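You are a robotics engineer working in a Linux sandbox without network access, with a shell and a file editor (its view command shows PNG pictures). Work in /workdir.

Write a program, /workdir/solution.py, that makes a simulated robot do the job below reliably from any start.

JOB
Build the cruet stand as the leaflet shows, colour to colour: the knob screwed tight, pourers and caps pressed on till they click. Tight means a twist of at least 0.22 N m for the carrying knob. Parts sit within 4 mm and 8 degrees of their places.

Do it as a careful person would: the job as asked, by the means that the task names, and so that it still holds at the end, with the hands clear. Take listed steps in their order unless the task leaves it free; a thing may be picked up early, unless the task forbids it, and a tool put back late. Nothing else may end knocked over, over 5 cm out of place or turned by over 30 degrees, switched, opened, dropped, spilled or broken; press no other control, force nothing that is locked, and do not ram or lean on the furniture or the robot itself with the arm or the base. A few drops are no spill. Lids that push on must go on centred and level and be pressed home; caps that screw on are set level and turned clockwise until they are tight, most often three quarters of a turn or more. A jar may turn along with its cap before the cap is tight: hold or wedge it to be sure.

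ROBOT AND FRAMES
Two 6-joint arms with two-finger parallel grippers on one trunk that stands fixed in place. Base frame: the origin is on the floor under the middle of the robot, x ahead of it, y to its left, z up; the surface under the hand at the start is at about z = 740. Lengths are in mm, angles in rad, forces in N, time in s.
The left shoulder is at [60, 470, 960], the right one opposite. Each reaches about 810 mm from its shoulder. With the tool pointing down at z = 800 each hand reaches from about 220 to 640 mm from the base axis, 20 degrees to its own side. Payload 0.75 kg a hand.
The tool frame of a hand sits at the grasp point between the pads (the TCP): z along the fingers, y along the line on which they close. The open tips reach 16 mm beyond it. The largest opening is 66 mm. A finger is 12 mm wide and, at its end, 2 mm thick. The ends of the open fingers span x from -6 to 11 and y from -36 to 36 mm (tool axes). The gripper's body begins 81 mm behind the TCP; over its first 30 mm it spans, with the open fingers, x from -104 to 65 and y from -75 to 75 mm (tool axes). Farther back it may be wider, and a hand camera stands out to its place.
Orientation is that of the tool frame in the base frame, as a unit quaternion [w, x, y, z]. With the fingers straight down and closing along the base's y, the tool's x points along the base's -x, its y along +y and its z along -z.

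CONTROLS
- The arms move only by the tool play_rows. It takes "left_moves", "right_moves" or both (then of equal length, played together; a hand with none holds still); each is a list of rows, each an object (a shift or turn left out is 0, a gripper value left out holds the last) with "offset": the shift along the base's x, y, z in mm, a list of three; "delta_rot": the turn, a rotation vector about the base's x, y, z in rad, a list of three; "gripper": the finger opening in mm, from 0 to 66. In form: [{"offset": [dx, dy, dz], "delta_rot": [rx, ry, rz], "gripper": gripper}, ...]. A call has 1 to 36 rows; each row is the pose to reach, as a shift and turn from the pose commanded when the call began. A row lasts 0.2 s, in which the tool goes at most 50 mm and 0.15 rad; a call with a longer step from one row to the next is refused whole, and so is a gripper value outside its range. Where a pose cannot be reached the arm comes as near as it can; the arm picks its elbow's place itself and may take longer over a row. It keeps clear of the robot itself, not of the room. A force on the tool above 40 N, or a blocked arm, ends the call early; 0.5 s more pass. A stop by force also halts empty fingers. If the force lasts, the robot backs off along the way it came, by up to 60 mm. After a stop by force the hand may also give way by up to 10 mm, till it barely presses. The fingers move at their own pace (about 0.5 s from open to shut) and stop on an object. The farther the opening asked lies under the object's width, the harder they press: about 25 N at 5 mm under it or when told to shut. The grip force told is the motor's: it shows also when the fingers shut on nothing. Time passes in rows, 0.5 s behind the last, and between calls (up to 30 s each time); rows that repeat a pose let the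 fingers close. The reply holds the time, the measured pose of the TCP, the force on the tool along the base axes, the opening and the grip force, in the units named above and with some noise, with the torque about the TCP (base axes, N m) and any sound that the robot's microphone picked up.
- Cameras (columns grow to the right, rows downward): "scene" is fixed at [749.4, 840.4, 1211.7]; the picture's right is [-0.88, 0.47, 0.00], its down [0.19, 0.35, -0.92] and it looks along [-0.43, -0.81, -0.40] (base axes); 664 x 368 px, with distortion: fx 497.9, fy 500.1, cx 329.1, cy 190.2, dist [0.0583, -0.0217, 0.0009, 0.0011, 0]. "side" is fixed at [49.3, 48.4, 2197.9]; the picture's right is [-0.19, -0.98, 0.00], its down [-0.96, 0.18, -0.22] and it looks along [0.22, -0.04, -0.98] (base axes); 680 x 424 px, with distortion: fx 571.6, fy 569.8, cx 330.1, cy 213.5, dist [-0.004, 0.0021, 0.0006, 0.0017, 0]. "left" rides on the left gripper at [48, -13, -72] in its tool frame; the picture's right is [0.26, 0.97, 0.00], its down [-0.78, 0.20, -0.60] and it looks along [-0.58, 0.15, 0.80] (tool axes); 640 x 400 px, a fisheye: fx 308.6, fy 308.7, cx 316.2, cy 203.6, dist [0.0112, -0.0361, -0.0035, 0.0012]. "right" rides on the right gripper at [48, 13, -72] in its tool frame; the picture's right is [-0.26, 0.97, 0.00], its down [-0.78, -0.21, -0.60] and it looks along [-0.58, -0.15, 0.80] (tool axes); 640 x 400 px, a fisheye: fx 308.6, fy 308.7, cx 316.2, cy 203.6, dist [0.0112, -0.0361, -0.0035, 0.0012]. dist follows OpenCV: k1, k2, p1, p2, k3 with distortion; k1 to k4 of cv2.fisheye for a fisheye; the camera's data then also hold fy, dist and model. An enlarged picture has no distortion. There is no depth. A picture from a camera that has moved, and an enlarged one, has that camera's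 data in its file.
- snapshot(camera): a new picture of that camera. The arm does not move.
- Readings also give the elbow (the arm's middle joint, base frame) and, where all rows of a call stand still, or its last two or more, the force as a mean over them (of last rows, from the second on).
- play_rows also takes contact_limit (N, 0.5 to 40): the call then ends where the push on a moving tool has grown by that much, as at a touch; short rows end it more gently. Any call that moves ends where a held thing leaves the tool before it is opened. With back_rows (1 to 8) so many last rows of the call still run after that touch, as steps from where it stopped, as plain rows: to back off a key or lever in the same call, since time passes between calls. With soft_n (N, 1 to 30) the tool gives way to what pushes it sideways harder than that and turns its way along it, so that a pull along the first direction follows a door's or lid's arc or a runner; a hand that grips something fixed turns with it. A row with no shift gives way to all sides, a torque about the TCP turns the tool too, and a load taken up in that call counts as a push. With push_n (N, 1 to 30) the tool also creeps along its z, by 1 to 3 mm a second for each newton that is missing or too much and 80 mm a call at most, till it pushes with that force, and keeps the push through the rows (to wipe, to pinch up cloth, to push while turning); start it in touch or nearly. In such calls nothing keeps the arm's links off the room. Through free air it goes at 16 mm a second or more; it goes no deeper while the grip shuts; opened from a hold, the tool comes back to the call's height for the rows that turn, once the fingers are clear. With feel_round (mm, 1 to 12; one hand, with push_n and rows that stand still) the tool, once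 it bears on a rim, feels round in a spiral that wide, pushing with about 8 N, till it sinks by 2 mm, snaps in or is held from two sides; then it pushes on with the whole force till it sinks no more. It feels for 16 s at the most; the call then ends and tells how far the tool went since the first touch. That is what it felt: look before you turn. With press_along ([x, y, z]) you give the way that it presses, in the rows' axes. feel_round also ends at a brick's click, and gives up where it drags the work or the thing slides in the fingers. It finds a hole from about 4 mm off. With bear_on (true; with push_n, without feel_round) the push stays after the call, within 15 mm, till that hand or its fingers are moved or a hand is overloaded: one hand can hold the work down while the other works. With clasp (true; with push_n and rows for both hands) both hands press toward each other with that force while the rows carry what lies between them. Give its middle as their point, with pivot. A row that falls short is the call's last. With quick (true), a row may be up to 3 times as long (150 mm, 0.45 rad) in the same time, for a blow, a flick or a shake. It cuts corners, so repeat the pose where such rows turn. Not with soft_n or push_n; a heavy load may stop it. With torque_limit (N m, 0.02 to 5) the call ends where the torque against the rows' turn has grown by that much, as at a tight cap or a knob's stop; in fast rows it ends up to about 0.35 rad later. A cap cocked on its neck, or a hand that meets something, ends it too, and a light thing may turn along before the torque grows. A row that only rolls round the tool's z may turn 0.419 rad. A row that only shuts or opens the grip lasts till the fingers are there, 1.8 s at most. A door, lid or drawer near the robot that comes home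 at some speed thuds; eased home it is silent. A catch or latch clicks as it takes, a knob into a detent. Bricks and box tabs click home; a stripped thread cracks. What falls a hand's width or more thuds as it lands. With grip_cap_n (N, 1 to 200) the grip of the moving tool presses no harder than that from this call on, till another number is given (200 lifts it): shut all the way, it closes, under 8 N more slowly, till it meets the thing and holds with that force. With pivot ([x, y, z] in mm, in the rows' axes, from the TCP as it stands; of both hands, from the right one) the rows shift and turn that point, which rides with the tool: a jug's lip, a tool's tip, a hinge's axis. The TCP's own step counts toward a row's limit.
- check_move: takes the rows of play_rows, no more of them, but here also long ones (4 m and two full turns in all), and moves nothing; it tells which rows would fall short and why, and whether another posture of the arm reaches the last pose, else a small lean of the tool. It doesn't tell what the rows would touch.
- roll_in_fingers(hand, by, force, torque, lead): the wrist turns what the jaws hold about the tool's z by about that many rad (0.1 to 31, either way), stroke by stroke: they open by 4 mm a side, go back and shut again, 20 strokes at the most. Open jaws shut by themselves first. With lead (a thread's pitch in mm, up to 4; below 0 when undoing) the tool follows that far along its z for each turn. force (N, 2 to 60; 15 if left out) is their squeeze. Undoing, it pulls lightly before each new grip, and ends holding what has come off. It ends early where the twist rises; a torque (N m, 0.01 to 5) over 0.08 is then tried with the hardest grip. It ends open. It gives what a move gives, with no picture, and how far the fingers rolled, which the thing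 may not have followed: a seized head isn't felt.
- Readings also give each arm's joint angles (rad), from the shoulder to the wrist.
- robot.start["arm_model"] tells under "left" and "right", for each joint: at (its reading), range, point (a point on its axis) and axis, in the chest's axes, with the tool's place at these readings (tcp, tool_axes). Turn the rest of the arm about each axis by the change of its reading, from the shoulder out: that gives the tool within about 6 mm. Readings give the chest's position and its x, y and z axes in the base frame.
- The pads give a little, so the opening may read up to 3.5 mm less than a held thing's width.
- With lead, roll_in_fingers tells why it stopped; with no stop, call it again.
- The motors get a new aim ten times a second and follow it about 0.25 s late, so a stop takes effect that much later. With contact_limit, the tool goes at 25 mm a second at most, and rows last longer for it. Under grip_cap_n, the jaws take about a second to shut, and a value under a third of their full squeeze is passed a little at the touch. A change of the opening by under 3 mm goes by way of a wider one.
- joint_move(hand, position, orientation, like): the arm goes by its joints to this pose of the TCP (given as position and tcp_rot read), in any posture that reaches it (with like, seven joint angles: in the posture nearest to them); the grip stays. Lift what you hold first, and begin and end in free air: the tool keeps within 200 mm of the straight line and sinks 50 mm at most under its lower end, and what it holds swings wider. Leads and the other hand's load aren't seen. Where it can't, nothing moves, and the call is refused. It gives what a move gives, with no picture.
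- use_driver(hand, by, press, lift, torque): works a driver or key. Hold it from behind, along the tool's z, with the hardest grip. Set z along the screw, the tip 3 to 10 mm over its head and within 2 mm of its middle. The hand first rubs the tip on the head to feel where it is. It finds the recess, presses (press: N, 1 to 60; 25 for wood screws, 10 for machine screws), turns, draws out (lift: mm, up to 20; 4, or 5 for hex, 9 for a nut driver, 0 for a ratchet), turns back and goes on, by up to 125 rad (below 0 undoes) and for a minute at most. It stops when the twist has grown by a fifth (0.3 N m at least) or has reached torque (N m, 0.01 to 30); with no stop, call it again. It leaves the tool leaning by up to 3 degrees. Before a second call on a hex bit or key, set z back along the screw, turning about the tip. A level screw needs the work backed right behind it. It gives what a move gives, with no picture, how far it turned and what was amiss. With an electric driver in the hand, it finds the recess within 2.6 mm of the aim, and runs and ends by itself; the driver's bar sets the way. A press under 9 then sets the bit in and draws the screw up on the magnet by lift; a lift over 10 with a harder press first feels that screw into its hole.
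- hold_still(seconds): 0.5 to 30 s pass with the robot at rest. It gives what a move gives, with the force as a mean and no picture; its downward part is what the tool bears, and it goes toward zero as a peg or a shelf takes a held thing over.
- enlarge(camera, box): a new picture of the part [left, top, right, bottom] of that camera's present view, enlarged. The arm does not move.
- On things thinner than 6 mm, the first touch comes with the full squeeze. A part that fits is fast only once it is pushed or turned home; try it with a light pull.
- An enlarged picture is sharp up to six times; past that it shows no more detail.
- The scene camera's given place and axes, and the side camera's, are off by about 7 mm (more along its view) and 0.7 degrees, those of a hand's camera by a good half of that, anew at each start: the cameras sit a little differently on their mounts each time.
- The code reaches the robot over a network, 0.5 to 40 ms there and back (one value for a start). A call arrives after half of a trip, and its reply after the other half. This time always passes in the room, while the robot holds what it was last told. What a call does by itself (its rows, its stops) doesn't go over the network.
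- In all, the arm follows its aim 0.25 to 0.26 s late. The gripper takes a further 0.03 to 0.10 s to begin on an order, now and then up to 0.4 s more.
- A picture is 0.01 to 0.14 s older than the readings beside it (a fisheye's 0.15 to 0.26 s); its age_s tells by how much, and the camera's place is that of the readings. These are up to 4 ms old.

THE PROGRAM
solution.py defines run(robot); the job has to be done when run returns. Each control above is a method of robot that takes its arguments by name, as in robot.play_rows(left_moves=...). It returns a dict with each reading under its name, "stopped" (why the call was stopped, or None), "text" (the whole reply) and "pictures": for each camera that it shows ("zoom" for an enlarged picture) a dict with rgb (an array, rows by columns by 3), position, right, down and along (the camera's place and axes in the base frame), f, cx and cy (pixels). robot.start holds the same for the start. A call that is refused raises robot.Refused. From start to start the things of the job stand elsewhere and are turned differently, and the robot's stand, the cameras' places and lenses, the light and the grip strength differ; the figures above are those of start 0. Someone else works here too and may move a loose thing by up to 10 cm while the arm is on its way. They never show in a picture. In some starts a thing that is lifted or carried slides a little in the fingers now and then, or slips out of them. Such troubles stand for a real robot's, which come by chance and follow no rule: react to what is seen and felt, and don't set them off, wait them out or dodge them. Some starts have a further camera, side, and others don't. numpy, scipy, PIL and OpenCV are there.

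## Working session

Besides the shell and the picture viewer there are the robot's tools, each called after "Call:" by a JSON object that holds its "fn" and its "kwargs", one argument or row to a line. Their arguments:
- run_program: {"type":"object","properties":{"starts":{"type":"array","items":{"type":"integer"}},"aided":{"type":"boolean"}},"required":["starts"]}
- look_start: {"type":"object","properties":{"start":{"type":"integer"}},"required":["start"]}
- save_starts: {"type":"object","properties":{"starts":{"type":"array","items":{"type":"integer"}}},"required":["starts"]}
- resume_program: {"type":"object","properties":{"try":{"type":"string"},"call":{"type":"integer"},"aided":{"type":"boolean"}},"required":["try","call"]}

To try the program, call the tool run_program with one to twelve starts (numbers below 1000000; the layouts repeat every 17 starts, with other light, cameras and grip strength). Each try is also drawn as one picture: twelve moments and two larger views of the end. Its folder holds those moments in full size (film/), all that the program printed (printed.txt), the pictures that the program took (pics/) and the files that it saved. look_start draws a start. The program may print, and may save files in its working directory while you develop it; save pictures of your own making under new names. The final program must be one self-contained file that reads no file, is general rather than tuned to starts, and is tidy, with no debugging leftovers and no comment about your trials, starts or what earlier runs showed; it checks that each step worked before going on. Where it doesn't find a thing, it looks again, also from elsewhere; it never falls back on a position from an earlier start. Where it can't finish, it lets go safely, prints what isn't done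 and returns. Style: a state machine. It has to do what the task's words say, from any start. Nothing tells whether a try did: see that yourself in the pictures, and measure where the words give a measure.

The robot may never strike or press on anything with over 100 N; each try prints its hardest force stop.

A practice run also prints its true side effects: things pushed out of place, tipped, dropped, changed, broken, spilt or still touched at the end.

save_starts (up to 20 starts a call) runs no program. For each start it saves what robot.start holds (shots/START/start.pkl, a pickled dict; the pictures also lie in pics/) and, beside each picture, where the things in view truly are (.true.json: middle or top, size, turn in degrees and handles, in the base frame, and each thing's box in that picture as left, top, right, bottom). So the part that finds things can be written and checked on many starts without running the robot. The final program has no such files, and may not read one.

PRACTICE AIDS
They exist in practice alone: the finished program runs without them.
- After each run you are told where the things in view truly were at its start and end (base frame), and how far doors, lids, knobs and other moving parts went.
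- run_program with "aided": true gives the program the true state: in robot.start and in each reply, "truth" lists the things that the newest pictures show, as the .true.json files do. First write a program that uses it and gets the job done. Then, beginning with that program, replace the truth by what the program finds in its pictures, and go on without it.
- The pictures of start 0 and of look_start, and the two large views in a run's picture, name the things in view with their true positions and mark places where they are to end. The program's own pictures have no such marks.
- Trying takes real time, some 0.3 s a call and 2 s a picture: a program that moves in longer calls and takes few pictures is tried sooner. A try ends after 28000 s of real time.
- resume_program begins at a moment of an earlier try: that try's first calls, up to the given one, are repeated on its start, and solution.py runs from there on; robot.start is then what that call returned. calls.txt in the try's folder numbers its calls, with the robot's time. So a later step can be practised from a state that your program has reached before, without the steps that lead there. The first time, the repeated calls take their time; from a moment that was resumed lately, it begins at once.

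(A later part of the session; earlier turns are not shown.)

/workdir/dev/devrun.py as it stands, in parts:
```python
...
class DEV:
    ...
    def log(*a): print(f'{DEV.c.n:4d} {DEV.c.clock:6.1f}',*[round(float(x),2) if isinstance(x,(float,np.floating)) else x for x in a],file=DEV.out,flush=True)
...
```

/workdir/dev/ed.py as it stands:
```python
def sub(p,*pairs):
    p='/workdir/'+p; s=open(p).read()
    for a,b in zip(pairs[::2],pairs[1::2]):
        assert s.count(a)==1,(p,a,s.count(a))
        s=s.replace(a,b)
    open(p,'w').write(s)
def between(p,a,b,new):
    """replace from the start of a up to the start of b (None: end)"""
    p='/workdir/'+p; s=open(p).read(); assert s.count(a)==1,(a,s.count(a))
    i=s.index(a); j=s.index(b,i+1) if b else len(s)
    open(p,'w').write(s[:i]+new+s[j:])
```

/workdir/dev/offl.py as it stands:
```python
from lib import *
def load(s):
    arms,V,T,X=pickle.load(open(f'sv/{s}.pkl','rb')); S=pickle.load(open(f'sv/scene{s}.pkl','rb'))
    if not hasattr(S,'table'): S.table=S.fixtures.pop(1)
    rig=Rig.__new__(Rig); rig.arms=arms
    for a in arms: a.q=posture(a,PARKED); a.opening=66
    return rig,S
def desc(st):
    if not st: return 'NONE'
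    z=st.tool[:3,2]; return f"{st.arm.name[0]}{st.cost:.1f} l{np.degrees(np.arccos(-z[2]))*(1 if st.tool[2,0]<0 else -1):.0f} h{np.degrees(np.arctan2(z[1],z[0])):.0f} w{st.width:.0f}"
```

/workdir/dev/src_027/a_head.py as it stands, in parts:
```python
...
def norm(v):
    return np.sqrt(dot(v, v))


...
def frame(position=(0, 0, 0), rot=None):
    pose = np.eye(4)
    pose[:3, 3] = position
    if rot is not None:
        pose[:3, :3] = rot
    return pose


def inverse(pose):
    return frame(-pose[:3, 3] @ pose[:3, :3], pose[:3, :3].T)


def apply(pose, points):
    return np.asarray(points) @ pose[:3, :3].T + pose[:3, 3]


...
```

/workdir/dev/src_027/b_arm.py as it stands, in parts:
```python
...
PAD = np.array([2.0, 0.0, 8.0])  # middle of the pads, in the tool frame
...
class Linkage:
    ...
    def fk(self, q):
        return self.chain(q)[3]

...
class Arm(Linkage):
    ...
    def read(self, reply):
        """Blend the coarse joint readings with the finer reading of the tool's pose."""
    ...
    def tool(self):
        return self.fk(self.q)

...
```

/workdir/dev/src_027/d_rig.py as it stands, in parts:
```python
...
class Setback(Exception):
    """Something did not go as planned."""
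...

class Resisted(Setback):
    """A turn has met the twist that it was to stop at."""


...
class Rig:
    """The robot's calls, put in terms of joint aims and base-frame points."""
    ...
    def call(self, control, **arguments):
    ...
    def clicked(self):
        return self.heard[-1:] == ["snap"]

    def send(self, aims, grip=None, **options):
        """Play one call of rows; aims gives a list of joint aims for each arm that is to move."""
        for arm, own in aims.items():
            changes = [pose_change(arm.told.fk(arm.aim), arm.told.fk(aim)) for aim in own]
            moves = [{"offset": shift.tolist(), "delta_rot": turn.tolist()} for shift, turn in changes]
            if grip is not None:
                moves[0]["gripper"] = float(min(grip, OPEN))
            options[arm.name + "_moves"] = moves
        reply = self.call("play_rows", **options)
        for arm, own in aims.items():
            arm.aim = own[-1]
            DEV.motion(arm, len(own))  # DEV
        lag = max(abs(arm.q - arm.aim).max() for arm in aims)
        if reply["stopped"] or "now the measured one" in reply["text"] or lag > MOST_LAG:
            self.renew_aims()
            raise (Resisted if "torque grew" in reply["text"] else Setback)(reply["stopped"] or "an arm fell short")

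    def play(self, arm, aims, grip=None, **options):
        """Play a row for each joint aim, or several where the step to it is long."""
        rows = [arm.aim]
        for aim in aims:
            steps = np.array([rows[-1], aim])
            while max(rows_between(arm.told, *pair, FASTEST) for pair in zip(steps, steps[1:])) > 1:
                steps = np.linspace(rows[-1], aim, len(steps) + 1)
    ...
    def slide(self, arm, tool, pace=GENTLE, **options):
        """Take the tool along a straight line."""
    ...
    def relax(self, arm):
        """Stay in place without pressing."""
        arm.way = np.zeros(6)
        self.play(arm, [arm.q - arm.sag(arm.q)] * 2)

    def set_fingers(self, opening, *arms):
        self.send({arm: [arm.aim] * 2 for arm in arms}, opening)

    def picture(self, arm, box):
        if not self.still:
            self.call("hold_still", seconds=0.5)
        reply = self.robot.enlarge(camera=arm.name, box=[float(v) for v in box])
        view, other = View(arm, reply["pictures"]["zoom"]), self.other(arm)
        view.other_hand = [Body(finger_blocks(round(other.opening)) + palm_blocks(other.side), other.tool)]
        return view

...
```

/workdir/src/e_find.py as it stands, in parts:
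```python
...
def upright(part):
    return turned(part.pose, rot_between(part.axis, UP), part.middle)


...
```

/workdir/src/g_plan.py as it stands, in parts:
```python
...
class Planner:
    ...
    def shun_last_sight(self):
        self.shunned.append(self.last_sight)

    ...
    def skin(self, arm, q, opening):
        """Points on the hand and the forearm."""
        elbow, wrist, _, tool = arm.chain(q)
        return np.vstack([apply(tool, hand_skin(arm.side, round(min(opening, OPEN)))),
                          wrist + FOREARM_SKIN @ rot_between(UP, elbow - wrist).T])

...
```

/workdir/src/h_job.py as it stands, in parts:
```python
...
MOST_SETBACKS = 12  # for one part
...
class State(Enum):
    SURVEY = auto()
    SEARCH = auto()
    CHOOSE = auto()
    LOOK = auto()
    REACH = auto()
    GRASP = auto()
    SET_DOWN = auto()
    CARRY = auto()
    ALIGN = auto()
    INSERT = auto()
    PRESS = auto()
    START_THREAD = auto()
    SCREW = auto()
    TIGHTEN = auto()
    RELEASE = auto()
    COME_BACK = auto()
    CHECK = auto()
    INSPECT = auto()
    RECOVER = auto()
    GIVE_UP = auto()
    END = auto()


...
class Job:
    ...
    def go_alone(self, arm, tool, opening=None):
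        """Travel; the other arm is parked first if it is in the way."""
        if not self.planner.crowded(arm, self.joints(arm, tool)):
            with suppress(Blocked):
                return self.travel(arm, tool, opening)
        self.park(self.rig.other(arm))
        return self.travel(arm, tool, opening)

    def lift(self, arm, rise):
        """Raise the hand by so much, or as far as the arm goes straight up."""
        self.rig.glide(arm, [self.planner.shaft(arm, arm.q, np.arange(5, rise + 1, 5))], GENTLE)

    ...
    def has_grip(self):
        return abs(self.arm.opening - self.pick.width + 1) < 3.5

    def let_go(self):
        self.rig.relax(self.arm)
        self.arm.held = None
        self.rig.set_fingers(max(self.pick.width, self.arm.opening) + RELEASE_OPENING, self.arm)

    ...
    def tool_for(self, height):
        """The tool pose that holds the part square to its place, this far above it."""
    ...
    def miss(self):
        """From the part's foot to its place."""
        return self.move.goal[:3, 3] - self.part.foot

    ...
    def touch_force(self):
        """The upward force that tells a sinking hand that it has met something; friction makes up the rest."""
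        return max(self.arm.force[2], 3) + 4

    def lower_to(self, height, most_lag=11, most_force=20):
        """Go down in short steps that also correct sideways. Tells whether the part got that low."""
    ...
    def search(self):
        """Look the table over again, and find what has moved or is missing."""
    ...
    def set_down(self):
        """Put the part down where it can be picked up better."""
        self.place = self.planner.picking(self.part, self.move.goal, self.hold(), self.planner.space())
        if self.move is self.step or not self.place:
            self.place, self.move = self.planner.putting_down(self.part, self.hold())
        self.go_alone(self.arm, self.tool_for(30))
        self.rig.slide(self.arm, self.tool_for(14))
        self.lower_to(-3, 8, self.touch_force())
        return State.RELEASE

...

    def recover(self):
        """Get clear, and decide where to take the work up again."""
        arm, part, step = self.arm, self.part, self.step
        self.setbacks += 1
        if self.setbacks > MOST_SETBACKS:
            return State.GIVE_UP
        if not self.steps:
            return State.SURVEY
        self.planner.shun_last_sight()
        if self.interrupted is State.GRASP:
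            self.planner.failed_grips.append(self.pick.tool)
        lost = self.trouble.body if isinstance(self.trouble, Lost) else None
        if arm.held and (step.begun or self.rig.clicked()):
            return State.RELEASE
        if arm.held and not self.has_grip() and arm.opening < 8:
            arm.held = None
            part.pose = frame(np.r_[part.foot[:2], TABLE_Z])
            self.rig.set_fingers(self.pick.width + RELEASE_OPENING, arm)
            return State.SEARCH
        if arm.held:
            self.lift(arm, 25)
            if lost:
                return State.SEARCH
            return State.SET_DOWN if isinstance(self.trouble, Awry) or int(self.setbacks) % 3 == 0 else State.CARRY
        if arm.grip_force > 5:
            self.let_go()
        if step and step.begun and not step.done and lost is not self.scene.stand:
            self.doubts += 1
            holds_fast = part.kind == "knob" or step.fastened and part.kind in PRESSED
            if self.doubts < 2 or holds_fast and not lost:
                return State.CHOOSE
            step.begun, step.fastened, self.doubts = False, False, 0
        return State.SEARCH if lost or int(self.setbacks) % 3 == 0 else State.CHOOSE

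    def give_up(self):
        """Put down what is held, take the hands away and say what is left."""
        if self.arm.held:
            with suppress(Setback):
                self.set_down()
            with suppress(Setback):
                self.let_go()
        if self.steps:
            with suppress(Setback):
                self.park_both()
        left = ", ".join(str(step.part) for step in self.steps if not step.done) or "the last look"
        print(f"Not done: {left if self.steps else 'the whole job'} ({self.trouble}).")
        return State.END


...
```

View /workdir/runs/028_start295/film.png

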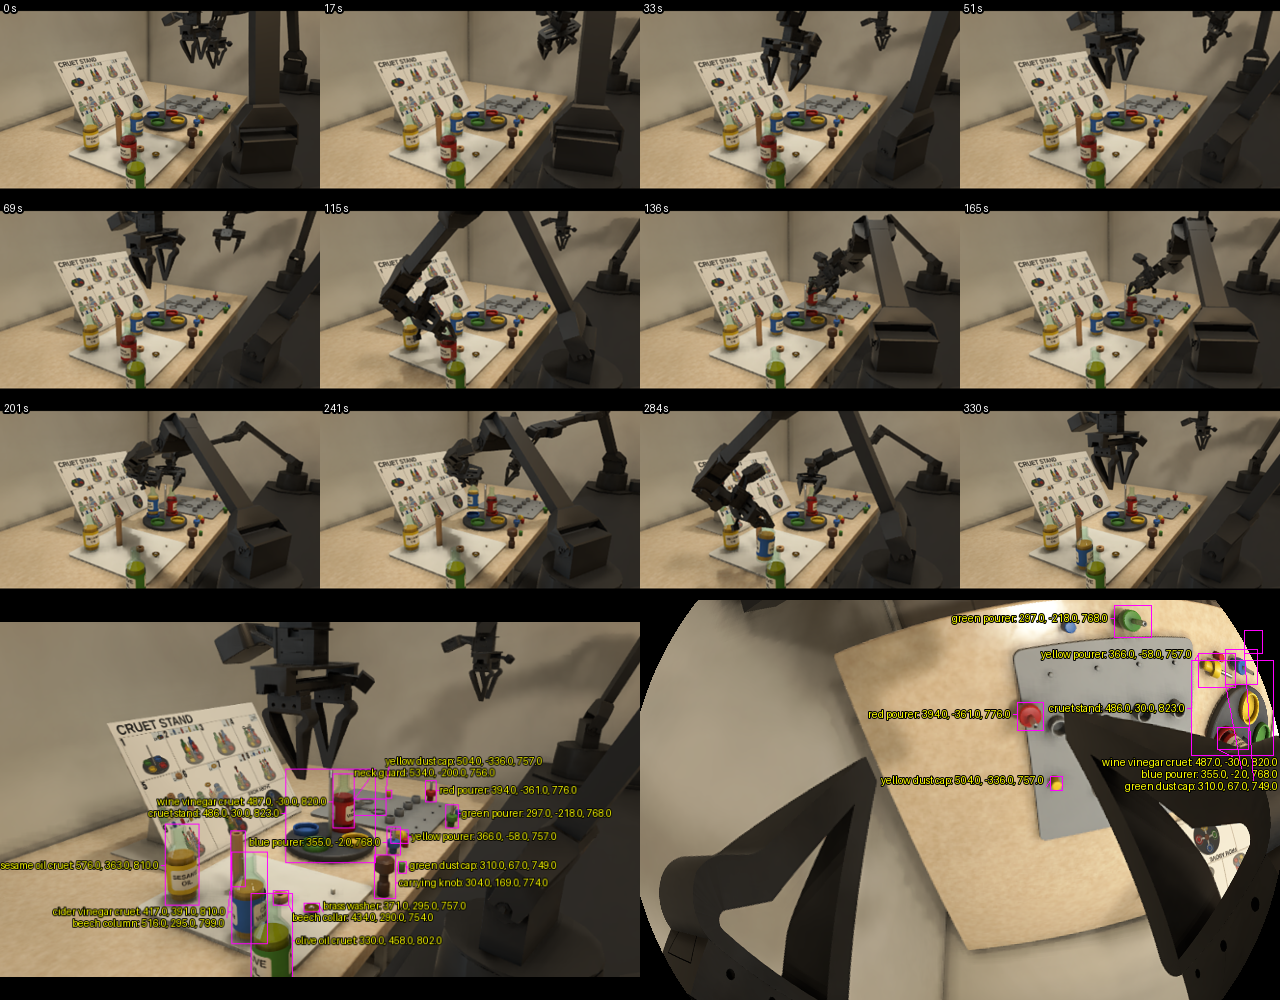

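```bash
cd /workdir; for f in $(grep -lE "left the tool|has slipped|thud|cannot be made out" runs/0*/log.txt); do echo "### $f"; grep -m1 -B7 -A4 -E "left the tool|has slipped|thud|cannot be made out" $f | grep -vE "grasp miss|watch|stand \|" | cut -c1-150; done
```

```text
### runs/018_start222/log.txt
 393  482.8 !! play_rows None ['heard: snap']
 395  483.8 press 25 [-1.1 15.1 13.1] [4.5, 6.7, 24.3] ['stopped', 'text', 'clock', 'heard', 'truth', 'pictures'] [('yellow dust cap', [505.0, -57.0, 
 398  486.3 press 30 [-3.3 25.  13.6] [7.9, 6.1, 23.6] ['stopped', 'text', 'clock', 'truth', 'pictures'] [('yellow dust cap', [507.0, -67.0, 921.0])]
 399  487.6 !! play_rows None ['heard: pop']
 402  488.7 measure | yellow cap m0.28 d[0.7 0.3 1.9] t2.6 | yellow pourer m0.29 d[ 0.9 -1.1  0.5] t0.2 | link [-0.4 -1.   1.4]
 402  488.7 [-0.4 -0.7 11.1]
 402  488.7 == RELEASE yellow cap real 872
 404  491.2 !! play_rows stopped in row 4 (right hand): the held thing left the tool; the commanded pose is now the measured one ['stopped in row 4 (r
 404  491.2 CRASH Traceback (most recent call last):
  File "solution.py", line 48, in run
    job.run()
    ~~~~~~~^^
### runs/019_start240/log.txt
 646  957.5 == ALIGN knob real 1912
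 649  958.5 measure | knob m0.81/0.73/0.89 d[ -0.3  -0.7 -11.9] t3.9 | stand m0.15/0.12/0.19 d[-1.8 -2.1  0.3] t0.0 | link [-0.6  0.8  0.6]
 649  958.5 SETBACK the stand is not where it was
 649  958.5 == RECOVER knob real 1920
 650  960.3 == SEARCH knob real 1928
 651  961.6 !! play_rows ['stopped in row 4 (right hand): the held thing left the tool; the commanded pose is now the measured one']
 651  961.6 SETBACK the left arm was stopped: stopped in row 4 (right hand): the held thing left the tool; the commanded pose is now the measured one
 651  961.6 == RECOVER knob real 1932
 652  963.2 == SEARCH knob real 1934
 693 1011.3 SETBACK a move was refused: row 1 steps farther than a row can; nothing moved
### runs/020_start244/log.txt
 685 1010.2 place NONE
 685 1010.2 SETBACK the yellow pourer cannot be put on as it is held
 685 1010.2 == RECOVER yellow pourer real 1607
 686 1011.8 == SET_DOWN yellow pourer real 1609
 686 1011.8 SETBACK there is no room to put the yellow pourer down
 686 1011.8 == RECOVER yellow pourer real 1609
 686 1011.8 == GIVE_UP yellow pourer real 1609
 688 1014.1 !! play_rows ['heard: thud, thud']
 689 1017.9 END real 1614.52 cpu 134.23 {'joint_move': array([34., 41.]), 'hold_still': array([114. , 113.3]), 'enlarge': array([161. , 179.8]), 'play
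### runs/023_start257/log.txt
 439  548.6 closed 21.4 21.9 21
 440  550.1 == CARRY guard real 557
 440  550.1 place r0.9 l10 h43 w21
 444  558.2 !! play_rows ['stopped in row 9 (right hand): the held thing left the tool; the commanded pose is now the measured one']
 446  559.7 SETBACK stopped in row 9 (right hand): the held thing left the tool; the commanded pose is now the measured one
 446  559.7 == RECOVER guard real 564
 447  560.9 == SEARCH guard real 565
 567  702.6 calib (np.float64(0.2136351009452431), 493) sta0.73 cru0.53 cru0.65 cru0.57 cru0.60 col0.59 kno0.85 pou0.83 pou0.88 pou0.90 pou0.72 gua0.8
### runs/025_start265/log.txt
 261  384.8 closed 21.6 30.4 24
 262  386.0 !! play_rows ['stopped in row 4 (left hand): the held thing left the tool; the commanded pose is now the measured one']
 264  387.5 SETBACK stopped in row 4 (left hand): the held thing left the tool; the commanded pose is now the measured one
 264  387.5 == RECOVER washer real 428
 265  388.6 == SEARCH washer real 428
 385  525.1 calib (np.float64(0.20929151576114916), 415) sta0.78 cru0.59 cru0.63 cru0.70 cru0.61 col0.84 kno0.80 pou0.76 pou0.92 pou0.94 pou0.90 gua0.
### runs/027_start282/log.txt
 252  308.7 closed 47.3 33.1 48
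 253  310.2 == CARRY blue cruet real 632
 253  310.2 place l0.8 l20 h-46 w48
 257  315.6 !! play_rows ['heard: thud', 'stopped in row 10 (left hand): the held thing left the tool; the commanded pose is now the measured one']
 259  317.1 SETBACK stopped in row 10 (left hand): the held thing left the tool; the commanded pose is now the measured one
 259  317.1 == RECOVER blue cruet real 641
 260  318.4 == SEARCH blue cruet real 642
 348  418.1 calib (np.float64(0.21608507738489582), 558) sta0.44 cru0.62 cru0.53 cru0.62 cru0.40 col0.85 kno0.79 pou0.75 pou0.86 pou0.89 pou0.87 gua0.
### runs/028_start291/log.txt
 227  293.0 closed 47.2 33.2 48
 228  294.6 == SET_DOWN red cruet real 713
 229  297.0 !! play_rows ['stopped in row 9 (left hand): the held thing left the tool; the commanded pose is now the measured one']
 231  298.5 SETBACK stopped in row 9 (left hand): the held thing left the tool; the commanded pose is now the measured one
 231  298.5 == RECOVER red cruet real 716
 232  300.3 == SEARCH red cruet real 717
 320  405.0 calib (np.float64(0.21667508734413887), 715) sta0.63 cru0.53 cru0.70 cru0.64 cru0.63 col0.85 kno0.89 pou0.93 pou0.94 pou0.94 pou0.76 gua0.
### runs/028_start295/log.txt
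 141  180.2 closed 47.5 20.0 48
 142  182.3 == CARRY blue cruet real 493
 142  182.3 place l0.9 l48 h-90 w48
 146  188.8 !! play_rows ['stopped in row 4 (left hand): the held thing left the tool; the commanded pose is now the measured one']
 148  190.3 SETBACK stopped in row 4 (left hand): the held thing left the tool; the commanded pose is now the measured one
 148  190.3 == RECOVER blue cruet real 510
 149  191.8 == CARRY blue cruet real 512
 149  191.8 place l0.9 l48 h-90 w48
```

```bash
cd /workdir; python - <<'E'
import glob,re
for f in sorted(glob.glob('runs/02*/log.txt')):
    L=open(f).read().split('\n')
    for i,l in enumerate(L):
        if ' measure | ' in l:
            m=re.search(r'measure \| (.*?) m([\d.]+)\S* d\[(.*?)\] t([\d.]+)',l)
            d=[float(x) for x in m[3].split()]
            if abs(d[2])>4.5 or float(m[4])>9: print(f[5:17],l.split()[0],L[i-1].split()[3] if '==' in L[i-1] else '-',m[1],m[2],d,m[4])
E
```

```text
020_start241 418 - washer 0.69 [0.0, -0.3, -0.8] 10.5
020_start242 375 ALIGN collar 0.54 [-0.7, -1.1, 2.9] 9.9
020_start242 383 ALIGN collar 0.79 [-1.1, 0.4, 1.7] 10.6
020_start242 547 - washer 0.63 [-0.6, -0.5, -1.5] 12.0
020_start242 557 - washer 0.50 [-1.2, -0.3, 2.0] 12.5
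020_start243 440 - washer 0.66 [0.4, 1.0, -1.9] 11.4
020_start243 448 - washer 0.56 [0.4, 1.0, -0.8] 12.3
020_start244 410 - washer 0.63 [1.0, 0.3, -1.6] 10.2
020_start244 675 ALIGN yellow pourer 0.71 [4.3, 2.0, 1.9] 21.3
021_start245 107 ALIGN red cruet 0.56 [0.3, 0.1, -0.4] 11.2
021_start246 108 ALIGN red cruet 0.52 [-1.0, 1.4, -21.9] 1.1
021_start246 425 - washer 0.56 [0.4, 0.9, 1.2] 17.2
021_start247 1221 ALIGN blue cap 0.72 [-1.5, 1.2, 1.0] 14.9
021_start247 1281 - blue cap 0.66 [-0.7, 0.2, -1.0] 12.4
021_start248 1191 ALIGN yellow pourer 0.75 [0.0, -0.2, -5.2] 1.2
022_start251 363 ALIGN collar 0.65 [-1.3, 1.1, 4.9] 3.3
022_start252 231 ALIGN blue cruet 0.47 [2.0, -1.6, -6.3] 0.4
022_start252 524 - washer 0.55 [-1.5, 0.3, 0.0] 18.4
023_start257 305 ALIGN column 0.91 [0.3, 0.4, -9.5] 0.5
024_start261 662 ALIGN yellow pourer 0.71 [4.6, -0.2, 4.7] 18.7
024_start262 317 ALIGN guard 0.64 [0.1, 0.1, -6.5] 0.6
025_start267 155 ALIGN yellow cruet 0.59 [-0.0, 0.4, -4.9] 0.8
025_start267 240 ALIGN green cruet 0.58 [-0.8, 0.2, -17.5] 1.4
027_start277 453 ALIGN knob 0.88 [-1.5, 0.6, -5.2] 1.3
027_start278 671 ALIGN yellow pourer 0.65 [7.0, 1.9, 3.8] 20.4
028_start289 771 ALIGN yellow pourer 0.73 [-0.0, 0.3, -4.9] 0.6
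028_start294 314 ALIGN guard 0.72 [0.4, 0.2, -7.4] 1.1
```

```bash
cd /workdir/dev; export OMP_NUM_THREADS=1 OPENBLAS_NUM_THREADS=1; python - <<'E'
from offl import *
for d,a,b in (('023_start257',439,444),('027_start282',252,257),('028_start291',227,229),('028_start295',141,146)):
    arms,M=pickle.load(open(f'../runs/{d}/moves.pkl','rb')); A={x.name:x for x in arms}
    print(d,[(m['n'],m['arm'][0],m['rows'],round(m['t'],1),A[m['arm']].fk(m['q'])[:3,3].round()) for m in M if a<=m['n']<=b])
E
grep -A8 "== SEARCH" ../runs/027_start282/log.txt ../runs/028_start291/log.txt ../runs/023_start257/log.txt -h | grep -E "look|pick" | cut -c1-120
```

```text
023_start257 [(439, 'r', 2, 548.6, array([ 544., -282.,  771.])), (440, 'r', 5, 550.1, array([ 544., -282.,  793.])), (441, 'l', 18, 554.6, array([469.,  79., 963.])), (444, 'r', 13, 558.2, array([ 544., -237.,  916.]))]
027_start282 [(252, 'l', 2, 308.7, array([574., 320., 819.])), (253, 'l', 5, 310.2, array([573., 320., 841.])), (254, 'r', 5, 311.9, array([ 467., -145.,  836.])), (257, 'l', 20, 315.6, array([579., 246., 960.]))]
028_start291 [(227, 'l', 2, 293.0, array([704., 314., 771.])), (228, 'l', 5, 294.6, array([700., 314., 785.])), (229, 'l', 20, 297.0, array([647., 333., 827.]))]
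028_start295 [(141, 'l', 2, 180.2, array([514., 191., 818.])), (142, 'l', 5, 182.3, array([519., 191., 851.])), (143, 'r', 14, 186.1, array([ 503., -112.,  930.])), (146, 'l', 28, 188.8, array([523., 187., 879.]))]
 351  430.9 look | blue cruet m0.61 d[-0.1  0.5 -0.1] t0.1 | link [0. 0. 0.]
 351  430.9 pick l0.8 l20 h-36 w48 True
 323  425.4 look | red cruet m0.55 d[ 1.3 -1.2 -0.9] t89.6 | link [0. 0. 0.]
 323  425.4 pick l0.9 l30 h-3 w48 False
 432  536.9 look | guard m0.79 d[ 0.  -0.5 -0.2] t0.1 | link [0. 0. 0.]
 432  536.9 pick r1.0 l10 h44 w21 True
 570  714.3 look | guard m0.78 d[-0.1 -0.4  0.1] t0.1 | link [0. 0. 0.]
 570  714.3 pick r0.9 l10 h43 w21 True
```

```bash
cd /workdir; cat src/b_arm.py | sed -n 1,75p; grep -n "has_grip\|pick.width" src/*.py | cut -c1-140; cat dev/x_stand.py
```

```text
# --------------------------------------------------------------------------- the arms

UPPER_ARM, FOREARM, HAND_LENGTH = 305.86, 300.03, 199.76
UPPER_ARM_RISE = 1.375
WRIST_TO_TOOL = np.array([[0.0, 0, 1], [0, 1, 0], [-1, 0, 0]])
JOINT_LOW = np.array([-2.95, -1.7, 0.5, -2.95, 0.25, -2.95])
JOINT_HIGH = np.array([2.95, 1.19, 3.0, 2.95, 2.1, 2.95])
SLACK = np.array([0.09, 0.028, 0.1, 0.09, 0.09, 0.09])  # by how much a correction may pass these
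OUTWARD_LEAN = 0.125  # the most that an upper arm may lean toward the wall
JOINT_PLAY = np.array([4.2, 12.0, 10.0, 3.4, 2.5, 7.5]) * 1e-3  # rad of aim lost to friction
JOINT_SAG = np.array([[0, 0, 0], [18.5, 7.5, 2], [0, 10, 5], [0, 0, 11], [0, 0, 5], [0, 0, 0]]) * 1e-3
JOINT_STIFFNESS = np.array([60.0, 300.0, 300.0, 13.0, 40.0, 12.0]) * 1e3  # N mm per rad
OPEN = 66.0
PAD = np.array([2.0, 0.0, 8.0])  # middle of the pads, in the tool frame


def tool_rot(heading, lean):
    """Tool axes with level jaws; the fingers lean from straight down toward the heading."""
    return rot_z(heading) @ rot_y(np.pi - lean)


def camera_pose(picture):
    axes = np.array([picture["right"], picture["down"], picture["along"]], float).T
    return frame(picture["position"], Rotation.from_matrix(axes).as_matrix())


class Linkage:
    """Kinematics of one arm, in terms of its joint readings."""

    def __init__(self, shoulder):
        self.shoulder = np.array(shoulder, float)
        self.footing = np.eye(3)  # how the arm's foot is tilted
        self.offsets = np.zeros(6)  # true joint angles minus their readings

    def chain(self, q):
        """Elbow, wrist, the six joint axes and the tool's pose."""
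        q = q + self.offsets
        waist = self.footing @ rot_z(q[0])
        elbow = self.shoulder + waist @ rot_y(q[1] - UPPER_ARM_RISE)[:, 0] * UPPER_ARM
        forearm = waist @ rot_y(q[1] + q[2] - np.pi / 2) @ rot_x(q[3])
        wrist = elbow + forearm[:, 0] * FOREARM
        hand = forearm @ rot_y(q[4]) @ rot_x(q[5])
        axes = np.array([waist[:, 2], waist[:, 1], waist[:, 1],
                         forearm[:, 0], forearm[:, 1], hand[:, 0]])
        return elbow, wrist, axes, frame(wrist + hand[:, 0] * HAND_LENGTH, hand @ WRIST_TO_TOOL)

    def fk(self, q):
        return self.chain(q)[3]

    def jacobian(self, q, point=None):
        """Shift and turn of a point that rides with the tool, for each joint."""
        elbow, wrist, axes, tool = self.chain(q)
        pivots = np.array([self.shoulder, self.shoulder, elbow, wrist, wrist, wrist])
        point = tool[:3, 3] if point is None else point
        return np.c_[cross(axes, point - pivots), axes].T

    def ik(self, tool, lenient=False):
        """Joint readings for a tool pose, or None where it is out of comfortable reach."""
        wrist = (tool[:3, 3] - tool[:3, 2] * HAND_LENGTH - self.shoulder) @ self.footing
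        span = np.sqrt(wrist @ wrist)
        if not 150 < span < UPPER_ARM + FOREARM:
            return None
        heading, rise = np.arctan2(wrist[1], wrist[0]), np.arcsin(wrist[2] / span)
        upper = np.arccos((UPPER_ARM**2 + span**2 - FOREARM**2) / (2 * UPPER_ARM * span))
        lower = np.arccos((FOREARM**2 + span**2 - UPPER_ARM**2) / (2 * FOREARM * span))
        shoulder = UPPER_ARM_RISE - rise - upper
        m = (self.footing @ rot_z(heading) @ rot_y(lower - rise)).T @ tool[:3, :3] @ WRIST_TO_TOOL.T
        q = np.array([heading, shoulder, np.pi / 2 - shoulder - rise + lower,
                      np.arctan2(m[1, 0], -m[2, 0]), np.arccos(min(1.0, max(-1.0, m[0, 0]))),
                      np.arctan2(m[0, 1], m[0, 2])]) - self.offsets
        outward = np.sin(min(shoulder, 0)) * np.sin(heading) * np.sign(self.shoulder[1])
        within = (np.maximum(JOINT_LOW - q, q - JOINT_HIGH) < lenient * SLACK).all()
        return q if within and outward < OUTWARD_LEAN + 0.03 * lenient else None

    def sag(self, q):
src/h_job.py:110:    def has_grip(self):
src/h_job.py:111:        return abs(self.arm.opening - self.pick.width + 1) < 3.5
src/h_job.py:116:        self.rig.set_fingers(max(self.pick.width, self.arm.opening) + RELEASE_OPENING, self.arm)
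src/h_job.py:120:        return Stance(0, self.arm, inverse(self.arm.grip), self.pick.width)
src/h_job.py:170:        DEV.log("closed", arm.opening, arm.grip_force, self.pick.width)  # DEV
src/h_job.py:171:        if not self.has_grip():
src/h_job.py:179:        back, forth = self.planner.sweep(Stance(0, self.arm, tool, self.pick.width), self.step.goal[:3, 3], space)
src/h_job.py:189:            self.rig.set_fingers(self.pick.width + STROKE_OPENING, arm)
src/h_job.py:241:        if not self.has_grip():
src/h_job.py:381:        self.go_alone(arm, shifted(self.pick.tool, 28 * UP), self.pick.width + PICK_OPENING)
src/h_job.py:395:        if not self.has_grip():
src/h_job.py:500:        rig, opening = self.rig, self.pick.width + STROKE_OPENING
src/h_job.py:552:        self.travel(self.arm, shifted(self.place.tool, 28 * UP), self.pick.width + STROKE_OPENING)
src/h_job.py:608:        if arm.held and not self.has_grip() and arm.opening < 8:
src/h_job.py:611:            self.rig.set_fingers(self.pick.width + RELEASE_OPENING, arm)
# the program's belief of the stand is put off, as if the stand had been moved
old_carry=Job.carry; seen=set()
def carry(job):
    k=sum(s.done for s in job.steps)
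    if k in (0,3) and k not in seen:
        seen.add(k); st=job.scene.stand; DEV.log('X true',st.foot,st.pose[:2,0]*100); st.pose=shifted(st.pose@frame(rot=rot_z(.4)),[-35,40,0] if k else [-50,-70,0]); job.follow_stand()
    return old_carry(job)
Job.carry=carry
```

```bash
cd /workdir/dev; export OMP_NUM_THREADS=1 OPENBLAS_NUM_THREADS=1; python - <<'E'
from offl import *
F=[]
for f in glob.glob('../runs/02[78]_*/moves.pkl'):
    arms,M=pickle.load(open(f,'rb'))
    for a,b in zip(M,M[1:]):
        if b['state']=='GRASP' and a['state']!='GRASP': F.append(b['f'][2])
print(len(F),np.percentile(F,[0,1,10,50,90,99,100]))
E
grep -h -A12 "== SET_DOWN" ../runs/028_start29[0-3]/log.txt | grep -E "SET_DOWN|lower" | cut -c1-90 | head -34
```

```text
415 [1.1  2.21 3.   3.9  5.   5.99 6.6 ]
 627 1050.0 == SET_DOWN blue pourer real 1767
 631 1063.5 lower -3 aimed 12.21 [ -0.8  -2.2 -14.4] [-2.8, -7.5, 4.8]
 632 1064.5 lower -3 aimed 8.71 [ 0.6  0.6 -9.3] [-4.7, -12.3, 2.6]
 633 1065.4 lower -3 aimed 5.21 [-0.  -2.4 -8.4] [-1.0, -2.0, 3.2]
 634 1066.4 lower -3 aimed 1.71 [ 0.1  2.5 -1.4] [-2.5, -12.1, 3.0]
 635 1067.3 lower -3 aimed -1.79 [-1.1  0.3 -0.3] [-2.6, -11.1, 5.2]
 636 1068.3 lower -3 aimed -5.29 [-1.5 -2.  -0.3] [-4.5, -12.2, 9.2]
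 816 1298.0 == SET_DOWN blue cap real 2080
 819 1304.6 lower -3 aimed 10.08 [ 0.7  0.4 -9.8] [2.5, 0.9, 2.1]
 820 1305.6 lower -3 aimed 6.58 [ 0.6  0.3 -5.7] [1.6, 1.4, 3.9]
 821 1306.5 lower -3 aimed 3.08 [-1.2 -0.2 -2.6] [1.9, 0.6, 2.6]
 822 1307.5 lower -3 aimed -0.42 [-0.6  0.3 -1.1] [-2.9, -7.3, 5.9]
 823 1308.4 lower -3 aimed -3.92 [-0.7  0.2 -0.9] [-2.9, -5.7, 10.1]
 228  294.6 == SET_DOWN red cruet real 713
 333  444.4 == SET_DOWN red cruet real 848
 336  450.8 lower -3 aimed 10.09 [ 1.7 -1.1 -9. ] [0.3, 1.7, 1.3]
 337  451.7 lower -3 aimed 6.59 [ 1.3 -0.3 -5.6] [-1.8, 2.0, 2.2]
 338  452.7 lower -3 aimed 3.09 [-0.8  1.1 -2.6] [-1.6, 1.7, 2.1]
 339  453.6 lower -3 aimed -0.41 [-0.6  0.6 -0.8] [-5.1, 3.6, 7.6]
```

```bash
cd /workdir/dev; export OMP_NUM_THREADS=1 OPENBLAS_NUM_THREADS=1; sed -n '/^class Arm/,$p' ../src/b_arm.py; cat > e5.py <<'E'
from ed import *
sub('src/h_job.py','''    def has_grip(self):
        return abs(self.arm.opening - self.pick.width + 1) < 3.5

    def let_go(self):
        self.rig.relax(self.arm)
        self.arm.held = None
''','''    def let_go(self):
        self.arm.held = None
        self.rig.relax(self.arm)
''',
'return max(self.arm.force[2], 3) + 4','return np.clip(self.arm.force[2], 3, 7) + 4',
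'''        if not self.has_grip():
            raise Setback(f"the fingers missed the {part}")
        arm.held, arm.grip = part, inverse(arm.tool) @ part.pose
        arm.grip[1, 3] = 0
''','''        if abs(arm.opening + PAD_GIVE - self.pick.width) > 3.5:
            raise Setback(f"the fingers missed the {part}")
        arm.take(part)

    def feel_hold(self):
        """Take a part that has slipped to hang from where it is as wide as the fingers now stand apart."""
        arm, part = self.arm, self.part
        self.pick.width = round(arm.opening + PAD_GIVE)
        levels = np.arange(np.clip(apply(inverse(arm.grip), PAD)[2], 0, part.height), part.height + 1)
        widths = np.array([2 * norm(part.skin[abs(part.skin[:, 2] - level) < 3, :2]).max() for level in levels])
        misfits = abs(widths - self.pick.width)
        foot = apply(arm.tool, PAD) - np.median(levels[misfits < misfits.min() + 1]) * UP
        part.pose = frame(foot, upright(part)[:3, :3])
        arm.take(part)
        DEV.log("felt", arm.opening, apply(inverse(arm.grip), PAD))  # DEV
''',
'''        if not self.has_grip():
            raise Setback(f"the {part} has slipped")
        slid =''','''        slid =''',
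'''        if not self.has_grip():
            raise Setback(f"the {self.part} has slipped")
''','',
'''        self.go_alone(self.arm, self.tool_for(30))
        self.rig.slide(self.arm, self.tool_for(14))
        self.lower_to(-3, 8, self.touch_force())
''','''        self.go_alone(self.arm, self.tool_for(36))
        self.rig.slide(self.arm, self.tool_for(22))
        self.lower_to(-12, 8, self.touch_force())
''')
between('src/h_job.py','    def recover(self):','        if arm.grip_force > 5:','''    def recover(self):
        """Get clear, and decide where to take the work up again."""
        arm, part, step = self.arm, self.part, self.step
        self.setbacks += 1
        if self.setbacks > MOST_SETBACKS:
            return State.GIVE_UP
        if not self.steps:
            return State.SURVEY
        self.planner.shun_last_sight()
        if self.interrupted is State.GRASP:
            self.planner.failed_grips.append(self.pick.tool)
        if arm.held:
            return State.RECOVER_HOLD
        lost = self.trouble.body if isinstance(self.trouble, Lost) else None
''')
sub('src/h_job.py','''    def give_up(self):''','''    def recover_hold(self):
        """Decide what to do with the part that the hand had when something went wrong."""
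        arm, part = self.arm, self.part
        if self.step.begun or self.rig.clicked():
            return State.RELEASE
        if arm.opening < 3:
            self.let_go()
            part.pose = frame(np.r_[part.foot[:2], TABLE_Z])
            return State.SEARCH
        if arm.slipped:
            self.feel_hold()
        elif self.interrupted is State.SET_DOWN and not isinstance(self.trouble, Blocked) and norm(self.miss()) < 60:
            return State.RELEASE
        self.lift(arm, 25)
        if isinstance(self.trouble, Lost):
            return State.SEARCH
        well_held = any(abs(self.pick.width - width) < 3 for _, width in GRIPS[part.kind])
        if well_held and not self.in_the_way and not isinstance(self.trouble, Awry) and int(self.setbacks) % 3:
            return State.CARRY
        return State.SET_DOWN

    def give_up(self):''','''    RECOVER = auto()
''','''    RECOVER = auto()
    RECOVER_HOLD = auto()
''')
sub('src/d_rig.py','''            raise (Resisted if "torque grew" in reply["text"] else Setback)(reply["stopped"] or "an arm fell short")
''','''            raise (Resisted if "torque grew" in reply["text"] else Setback)(reply["stopped"] or "an arm fell short")
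        self.check_holds()

    def check_holds(self):
        for arm in self.arms:
            if arm.slipped:
                raise Setback(f"the {arm.held} has slipped")
''','''            self.call("hold_still", seconds=0.5)
''','''            self.call("hold_still", seconds=0.5)
            self.check_holds()
''')
sub('src/b_arm.py','''PAD = np.array([2.0, 0.0, 8.0])  # middle of the pads, in the tool frame
''','''PAD = np.array([2.0, 0.0, 8.0])  # middle of the pads, in the tool frame
PAD_GIVE = 1.0  # by how much the opening reads less than a held thing's width
''')
E
python e5.py
```

```text
class Arm(Linkage):
    """An arm as it truly is, with its camera and its last known state."""

    def __init__(self, name, start):
        self.name = name
        self.side = 1 if name == "left" else -1
        super().__init__([60.0, 470.0 * self.side, 960.0])
        self.told = Linkage(self.shoulder)  # the arm as its controller takes it to be
        self.signs = np.array([-self.side, 1, 1, -self.side, 1, -self.side])
        self.read(start)
        self.aim = self.q - self.sag(self.q)
        self.way = np.zeros(6)  # from -1 to 1, the side of its play that each joint's aim is on
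        self.lens = start["pictures"][name]
        self.told_mount = inverse(self.told.fk(self.q)) @ camera_pose(self.lens)
        self.mount_error = np.eye(4)
        self.gain = np.ones(3)  # the camera's white balance
        self.held = None

    def read(self, reply):
        """Blend the coarse joint readings with the finer reading of the tool's pose."""
        coarse = np.delete(reply[self.name + "_joint angles"], 2) * self.signs
        tool = self.told.fk(coarse)
        rot = Rotation.from_quat(np.roll(reply[self.name + "_tcp_rot"], -1)).as_matrix()
        miss = np.r_[reply[self.name + "_position"] - tool[:3, 3], vector_of(rot @ tool[:3, :3].T)]
        weight = np.array([5.0] * 3 + [1500.0] * 3)
        jac = self.told.jacobian(coarse) * weight[:, None]
        self.q = coarse + np.linalg.solve(jac.T @ jac + np.eye(6) * 1800.0**2,
                                          jac.T @ (miss * weight))
        self.opening = reply[self.name + "_opening"]
        self.grip_force = reply[self.name + "_gripper_force"]
        self.force, self.moment = reply[self.name + "_force"], reply[self.name + "_moment"]

    def take_up_play(self, step):
        """The change of aim that lets the joints start on this step."""
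        way, self.way = self.way, np.clip(self.way + step / 0.001, -1, 1)
        return (self.way - way) * JOINT_PLAY

    def aim_for(self, last, q):
        """The aim that takes the joints from one posture to the next, in spite of sag and friction."""
        self.take_up_play(q - last)
        return q - self.sag(q) + self.way * JOINT_PLAY

    def strain(self, q, wrench):
        """The change of aim with which the pads exert a force and torque."""
        return self.jacobian(q, apply(self.fk(q), PAD)).T @ wrench / JOINT_STIFFNESS

    @property
    def tool(self):
        return self.fk(self.q)

    @property
    def mount(self):
        return self.told_mount @ self.mount_error
```

```bash
cd /workdir/dev; export OMP_NUM_THREADS=1 OPENBLAS_NUM_THREADS=1; cat > e6.py <<'E'
from ed import *
sub('src/b_arm.py','''        self.held = None

''','''        self.held = self.grip = None  # a part in the fingers, and its pose in the tool frame
        self.grip_opening = 0.0

''','''    def take_up_play(self, step):''','''    def take(self, part):
        """From now on the part rides midway between the fingers."""
        self.held, self.grip, self.grip_opening = part, inverse(self.tool) @ part.pose, self.opening
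        self.grip[1, 3] = 0

    @property
    def slipped(self):
        return self.held is not None and abs(self.opening - self.grip_opening) > 3

    def take_up_play(self, step):''')
sub('src/d_rig.py','''class Resisted(Setback):''','''class Stopped(Setback):
    """A move has ended early."""


class Resisted(Stopped):''','in reply["text"] else Setback)','in reply["text"] else Stopped)')
sub('src/h_job.py','and not isinstance(self.trouble, Blocked) and norm','and isinstance(self.trouble, Stopped) and norm',
'''        self.pick.width = round(arm.opening + PAD_GIVE)
''','''        self.move, self.pick.width = self.step, round(arm.opening + PAD_GIVE)
''','''        if self.arm.held:
            with suppress(Setback):
                self.set_down()''','''        if self.arm.slipped:
            self.feel_hold()
        if self.arm.held:
            with suppress(Setback):
                self.set_down()''')
E
python e6.py; cat > x_slip.py <<'E'
# own test of the recovery: the fingers are loosened on the way, once for each listed part
import random
rng=random.Random(int(os.getcwd().split('start')[-1])); todo=dict(DEV.cfg['slips']); old_glide=Rig.glide
def glide(rig,arm,legs,*a,**k):
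    p=arm.held
    if p and DEV.now in('CARRY','SET_DOWN') and len(legs)==3 and (str(p) in todo):
        mode=todo.pop(str(p)); up,across,down=legs; x0=arm.tool[:2,3]
        i=next((i for i,q in enumerate(across) if norm(arm.fk(q)[:2,3]-x0)>rng.uniform(20,60)),len(across)-1)
        old_glide(rig,arm,[up,across[:i+1]]); w=arm.opening; z=p.foot[2]
        if mode=='out': rows=[{'gripper':min(66,w+6)}]*2+[{'gripper':0}]*2
        else: rows=[{'gripper':w-.3}]*mode+[{'gripper':0}]*2
        rig.call('play_rows',**{arm.name+'_moves':rows}); DEV.log('X slip',p,mode,'from z',z,w,'->',arm.opening)
        rig.check_holds()
        return old_glide(rig,arm,[across[i:],down],*a,**k)
    return old_glide(rig,arm,legs,*a,**k)
Rig.glide=glide
E
cat go.sh; awk 'length>120 && !/# DEV/{print FILENAME": "FNR}' ../src/*.py
```

```text
#!/bin/bash
# go.sh '{"stop": "done>=2", "try": "...", "call": n, "exec": "file"}'
echo "$1" > /workdir/dev/cfg.json; cp /workdir/dev/devrun.py /workdir/solution.py; cd /workdir/dev && python -c "import lib"; date
```

```bash
cd /workdir/dev; export OMP_NUM_THREADS=1 OPENBLAS_NUM_THREADS=1; cat > x_slip.py <<'E'
# own test of the recovery: a part is let go on the way ('out'), or held so many mm higher than believed
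import random
rng=random.Random(int(os.getcwd().split('start')[-1])); todo=dict(DEV.cfg['slips']); old_glide=Rig.glide; old_take=Job.take_hold
def glide(rig,arm,legs,*a,**k):
    p=arm.held
    if p and DEV.now in('CARRY','SET_DOWN') and len(legs)==3 and todo.get(str(p))=='out':
        todo.pop(str(p)); up,across,down=legs; x0=arm.tool[:2,3]; far=rng.uniform(15,50)
        i=next((i for i,q in enumerate(across) if norm(arm.fk(q)[:2,3]-x0)>far),len(across)-1)
        old_glide(rig,arm,[up,across[:i+1]]); w=arm.opening; z=p.foot.copy()
        rig.call('play_rows',**{arm.name+'_moves':[{'gripper':min(66,w+6)}]*2+[{'gripper':0}]*2}); DEV.log('X slip',p,'from',z,w,'->',arm.opening)
        rig.check_holds()
    return old_glide(rig,arm,legs,*a,**k)
def take_hold(job):
    old_take(job); p,arm=job.part,job.arm
    if DEV.now=='GRASP' and isinstance(todo.get(str(p)),int):
        arm.held=None; job.rig.set_fingers(arm.opening+8,arm); job.lift(arm,todo.pop(str(p))); job.rig.set_fingers(0,arm); arm.held=p; DEV.log('X slide',p,arm.opening)
Rig.glide=glide; Job.take_hold=take_hold
E
cd ..; rm -rf runs/027_*/ck runs/027_*/look/*.pkl; for s in 284 285 286 288 290 292 293 294; do rm -rf runs/028_start$s/ck runs/028_start$s/look/*.pkl; done
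dev/go.sh '{"exec":"/workdir/dev/x_slip.py","296":{"stop":"done>=9","slips":{"blue cruet":45,"red cruet":"out","column":"out","collar":"out","knob":"out"}},"297":{"stop":"done>=9","slips":{"green cruet":25,"yellow cruet":"out","guard":"out","washer":"out","knob":15}},"298":{"stop":"done>=9","slips":{"red cruet":55,"green cruet":"out","column":"out","collar":"out","washer":"out","knob":"out"}},"299":{"only":"k in (\"cruet\",\"pourer\",\"cap\")","slips":{"red pourer":20,"blue pourer":"out","green pourer":"out","red cap":"out","blue cap":"out"}},"300":{"only":"k in (\"cruet\",\"pourer\",\"cap\")","slips":{"yellow pourer":25,"red pourer":"out","green cap":"out","yellow cap":"out"}}}'
```

```text
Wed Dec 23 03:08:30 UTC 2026
```

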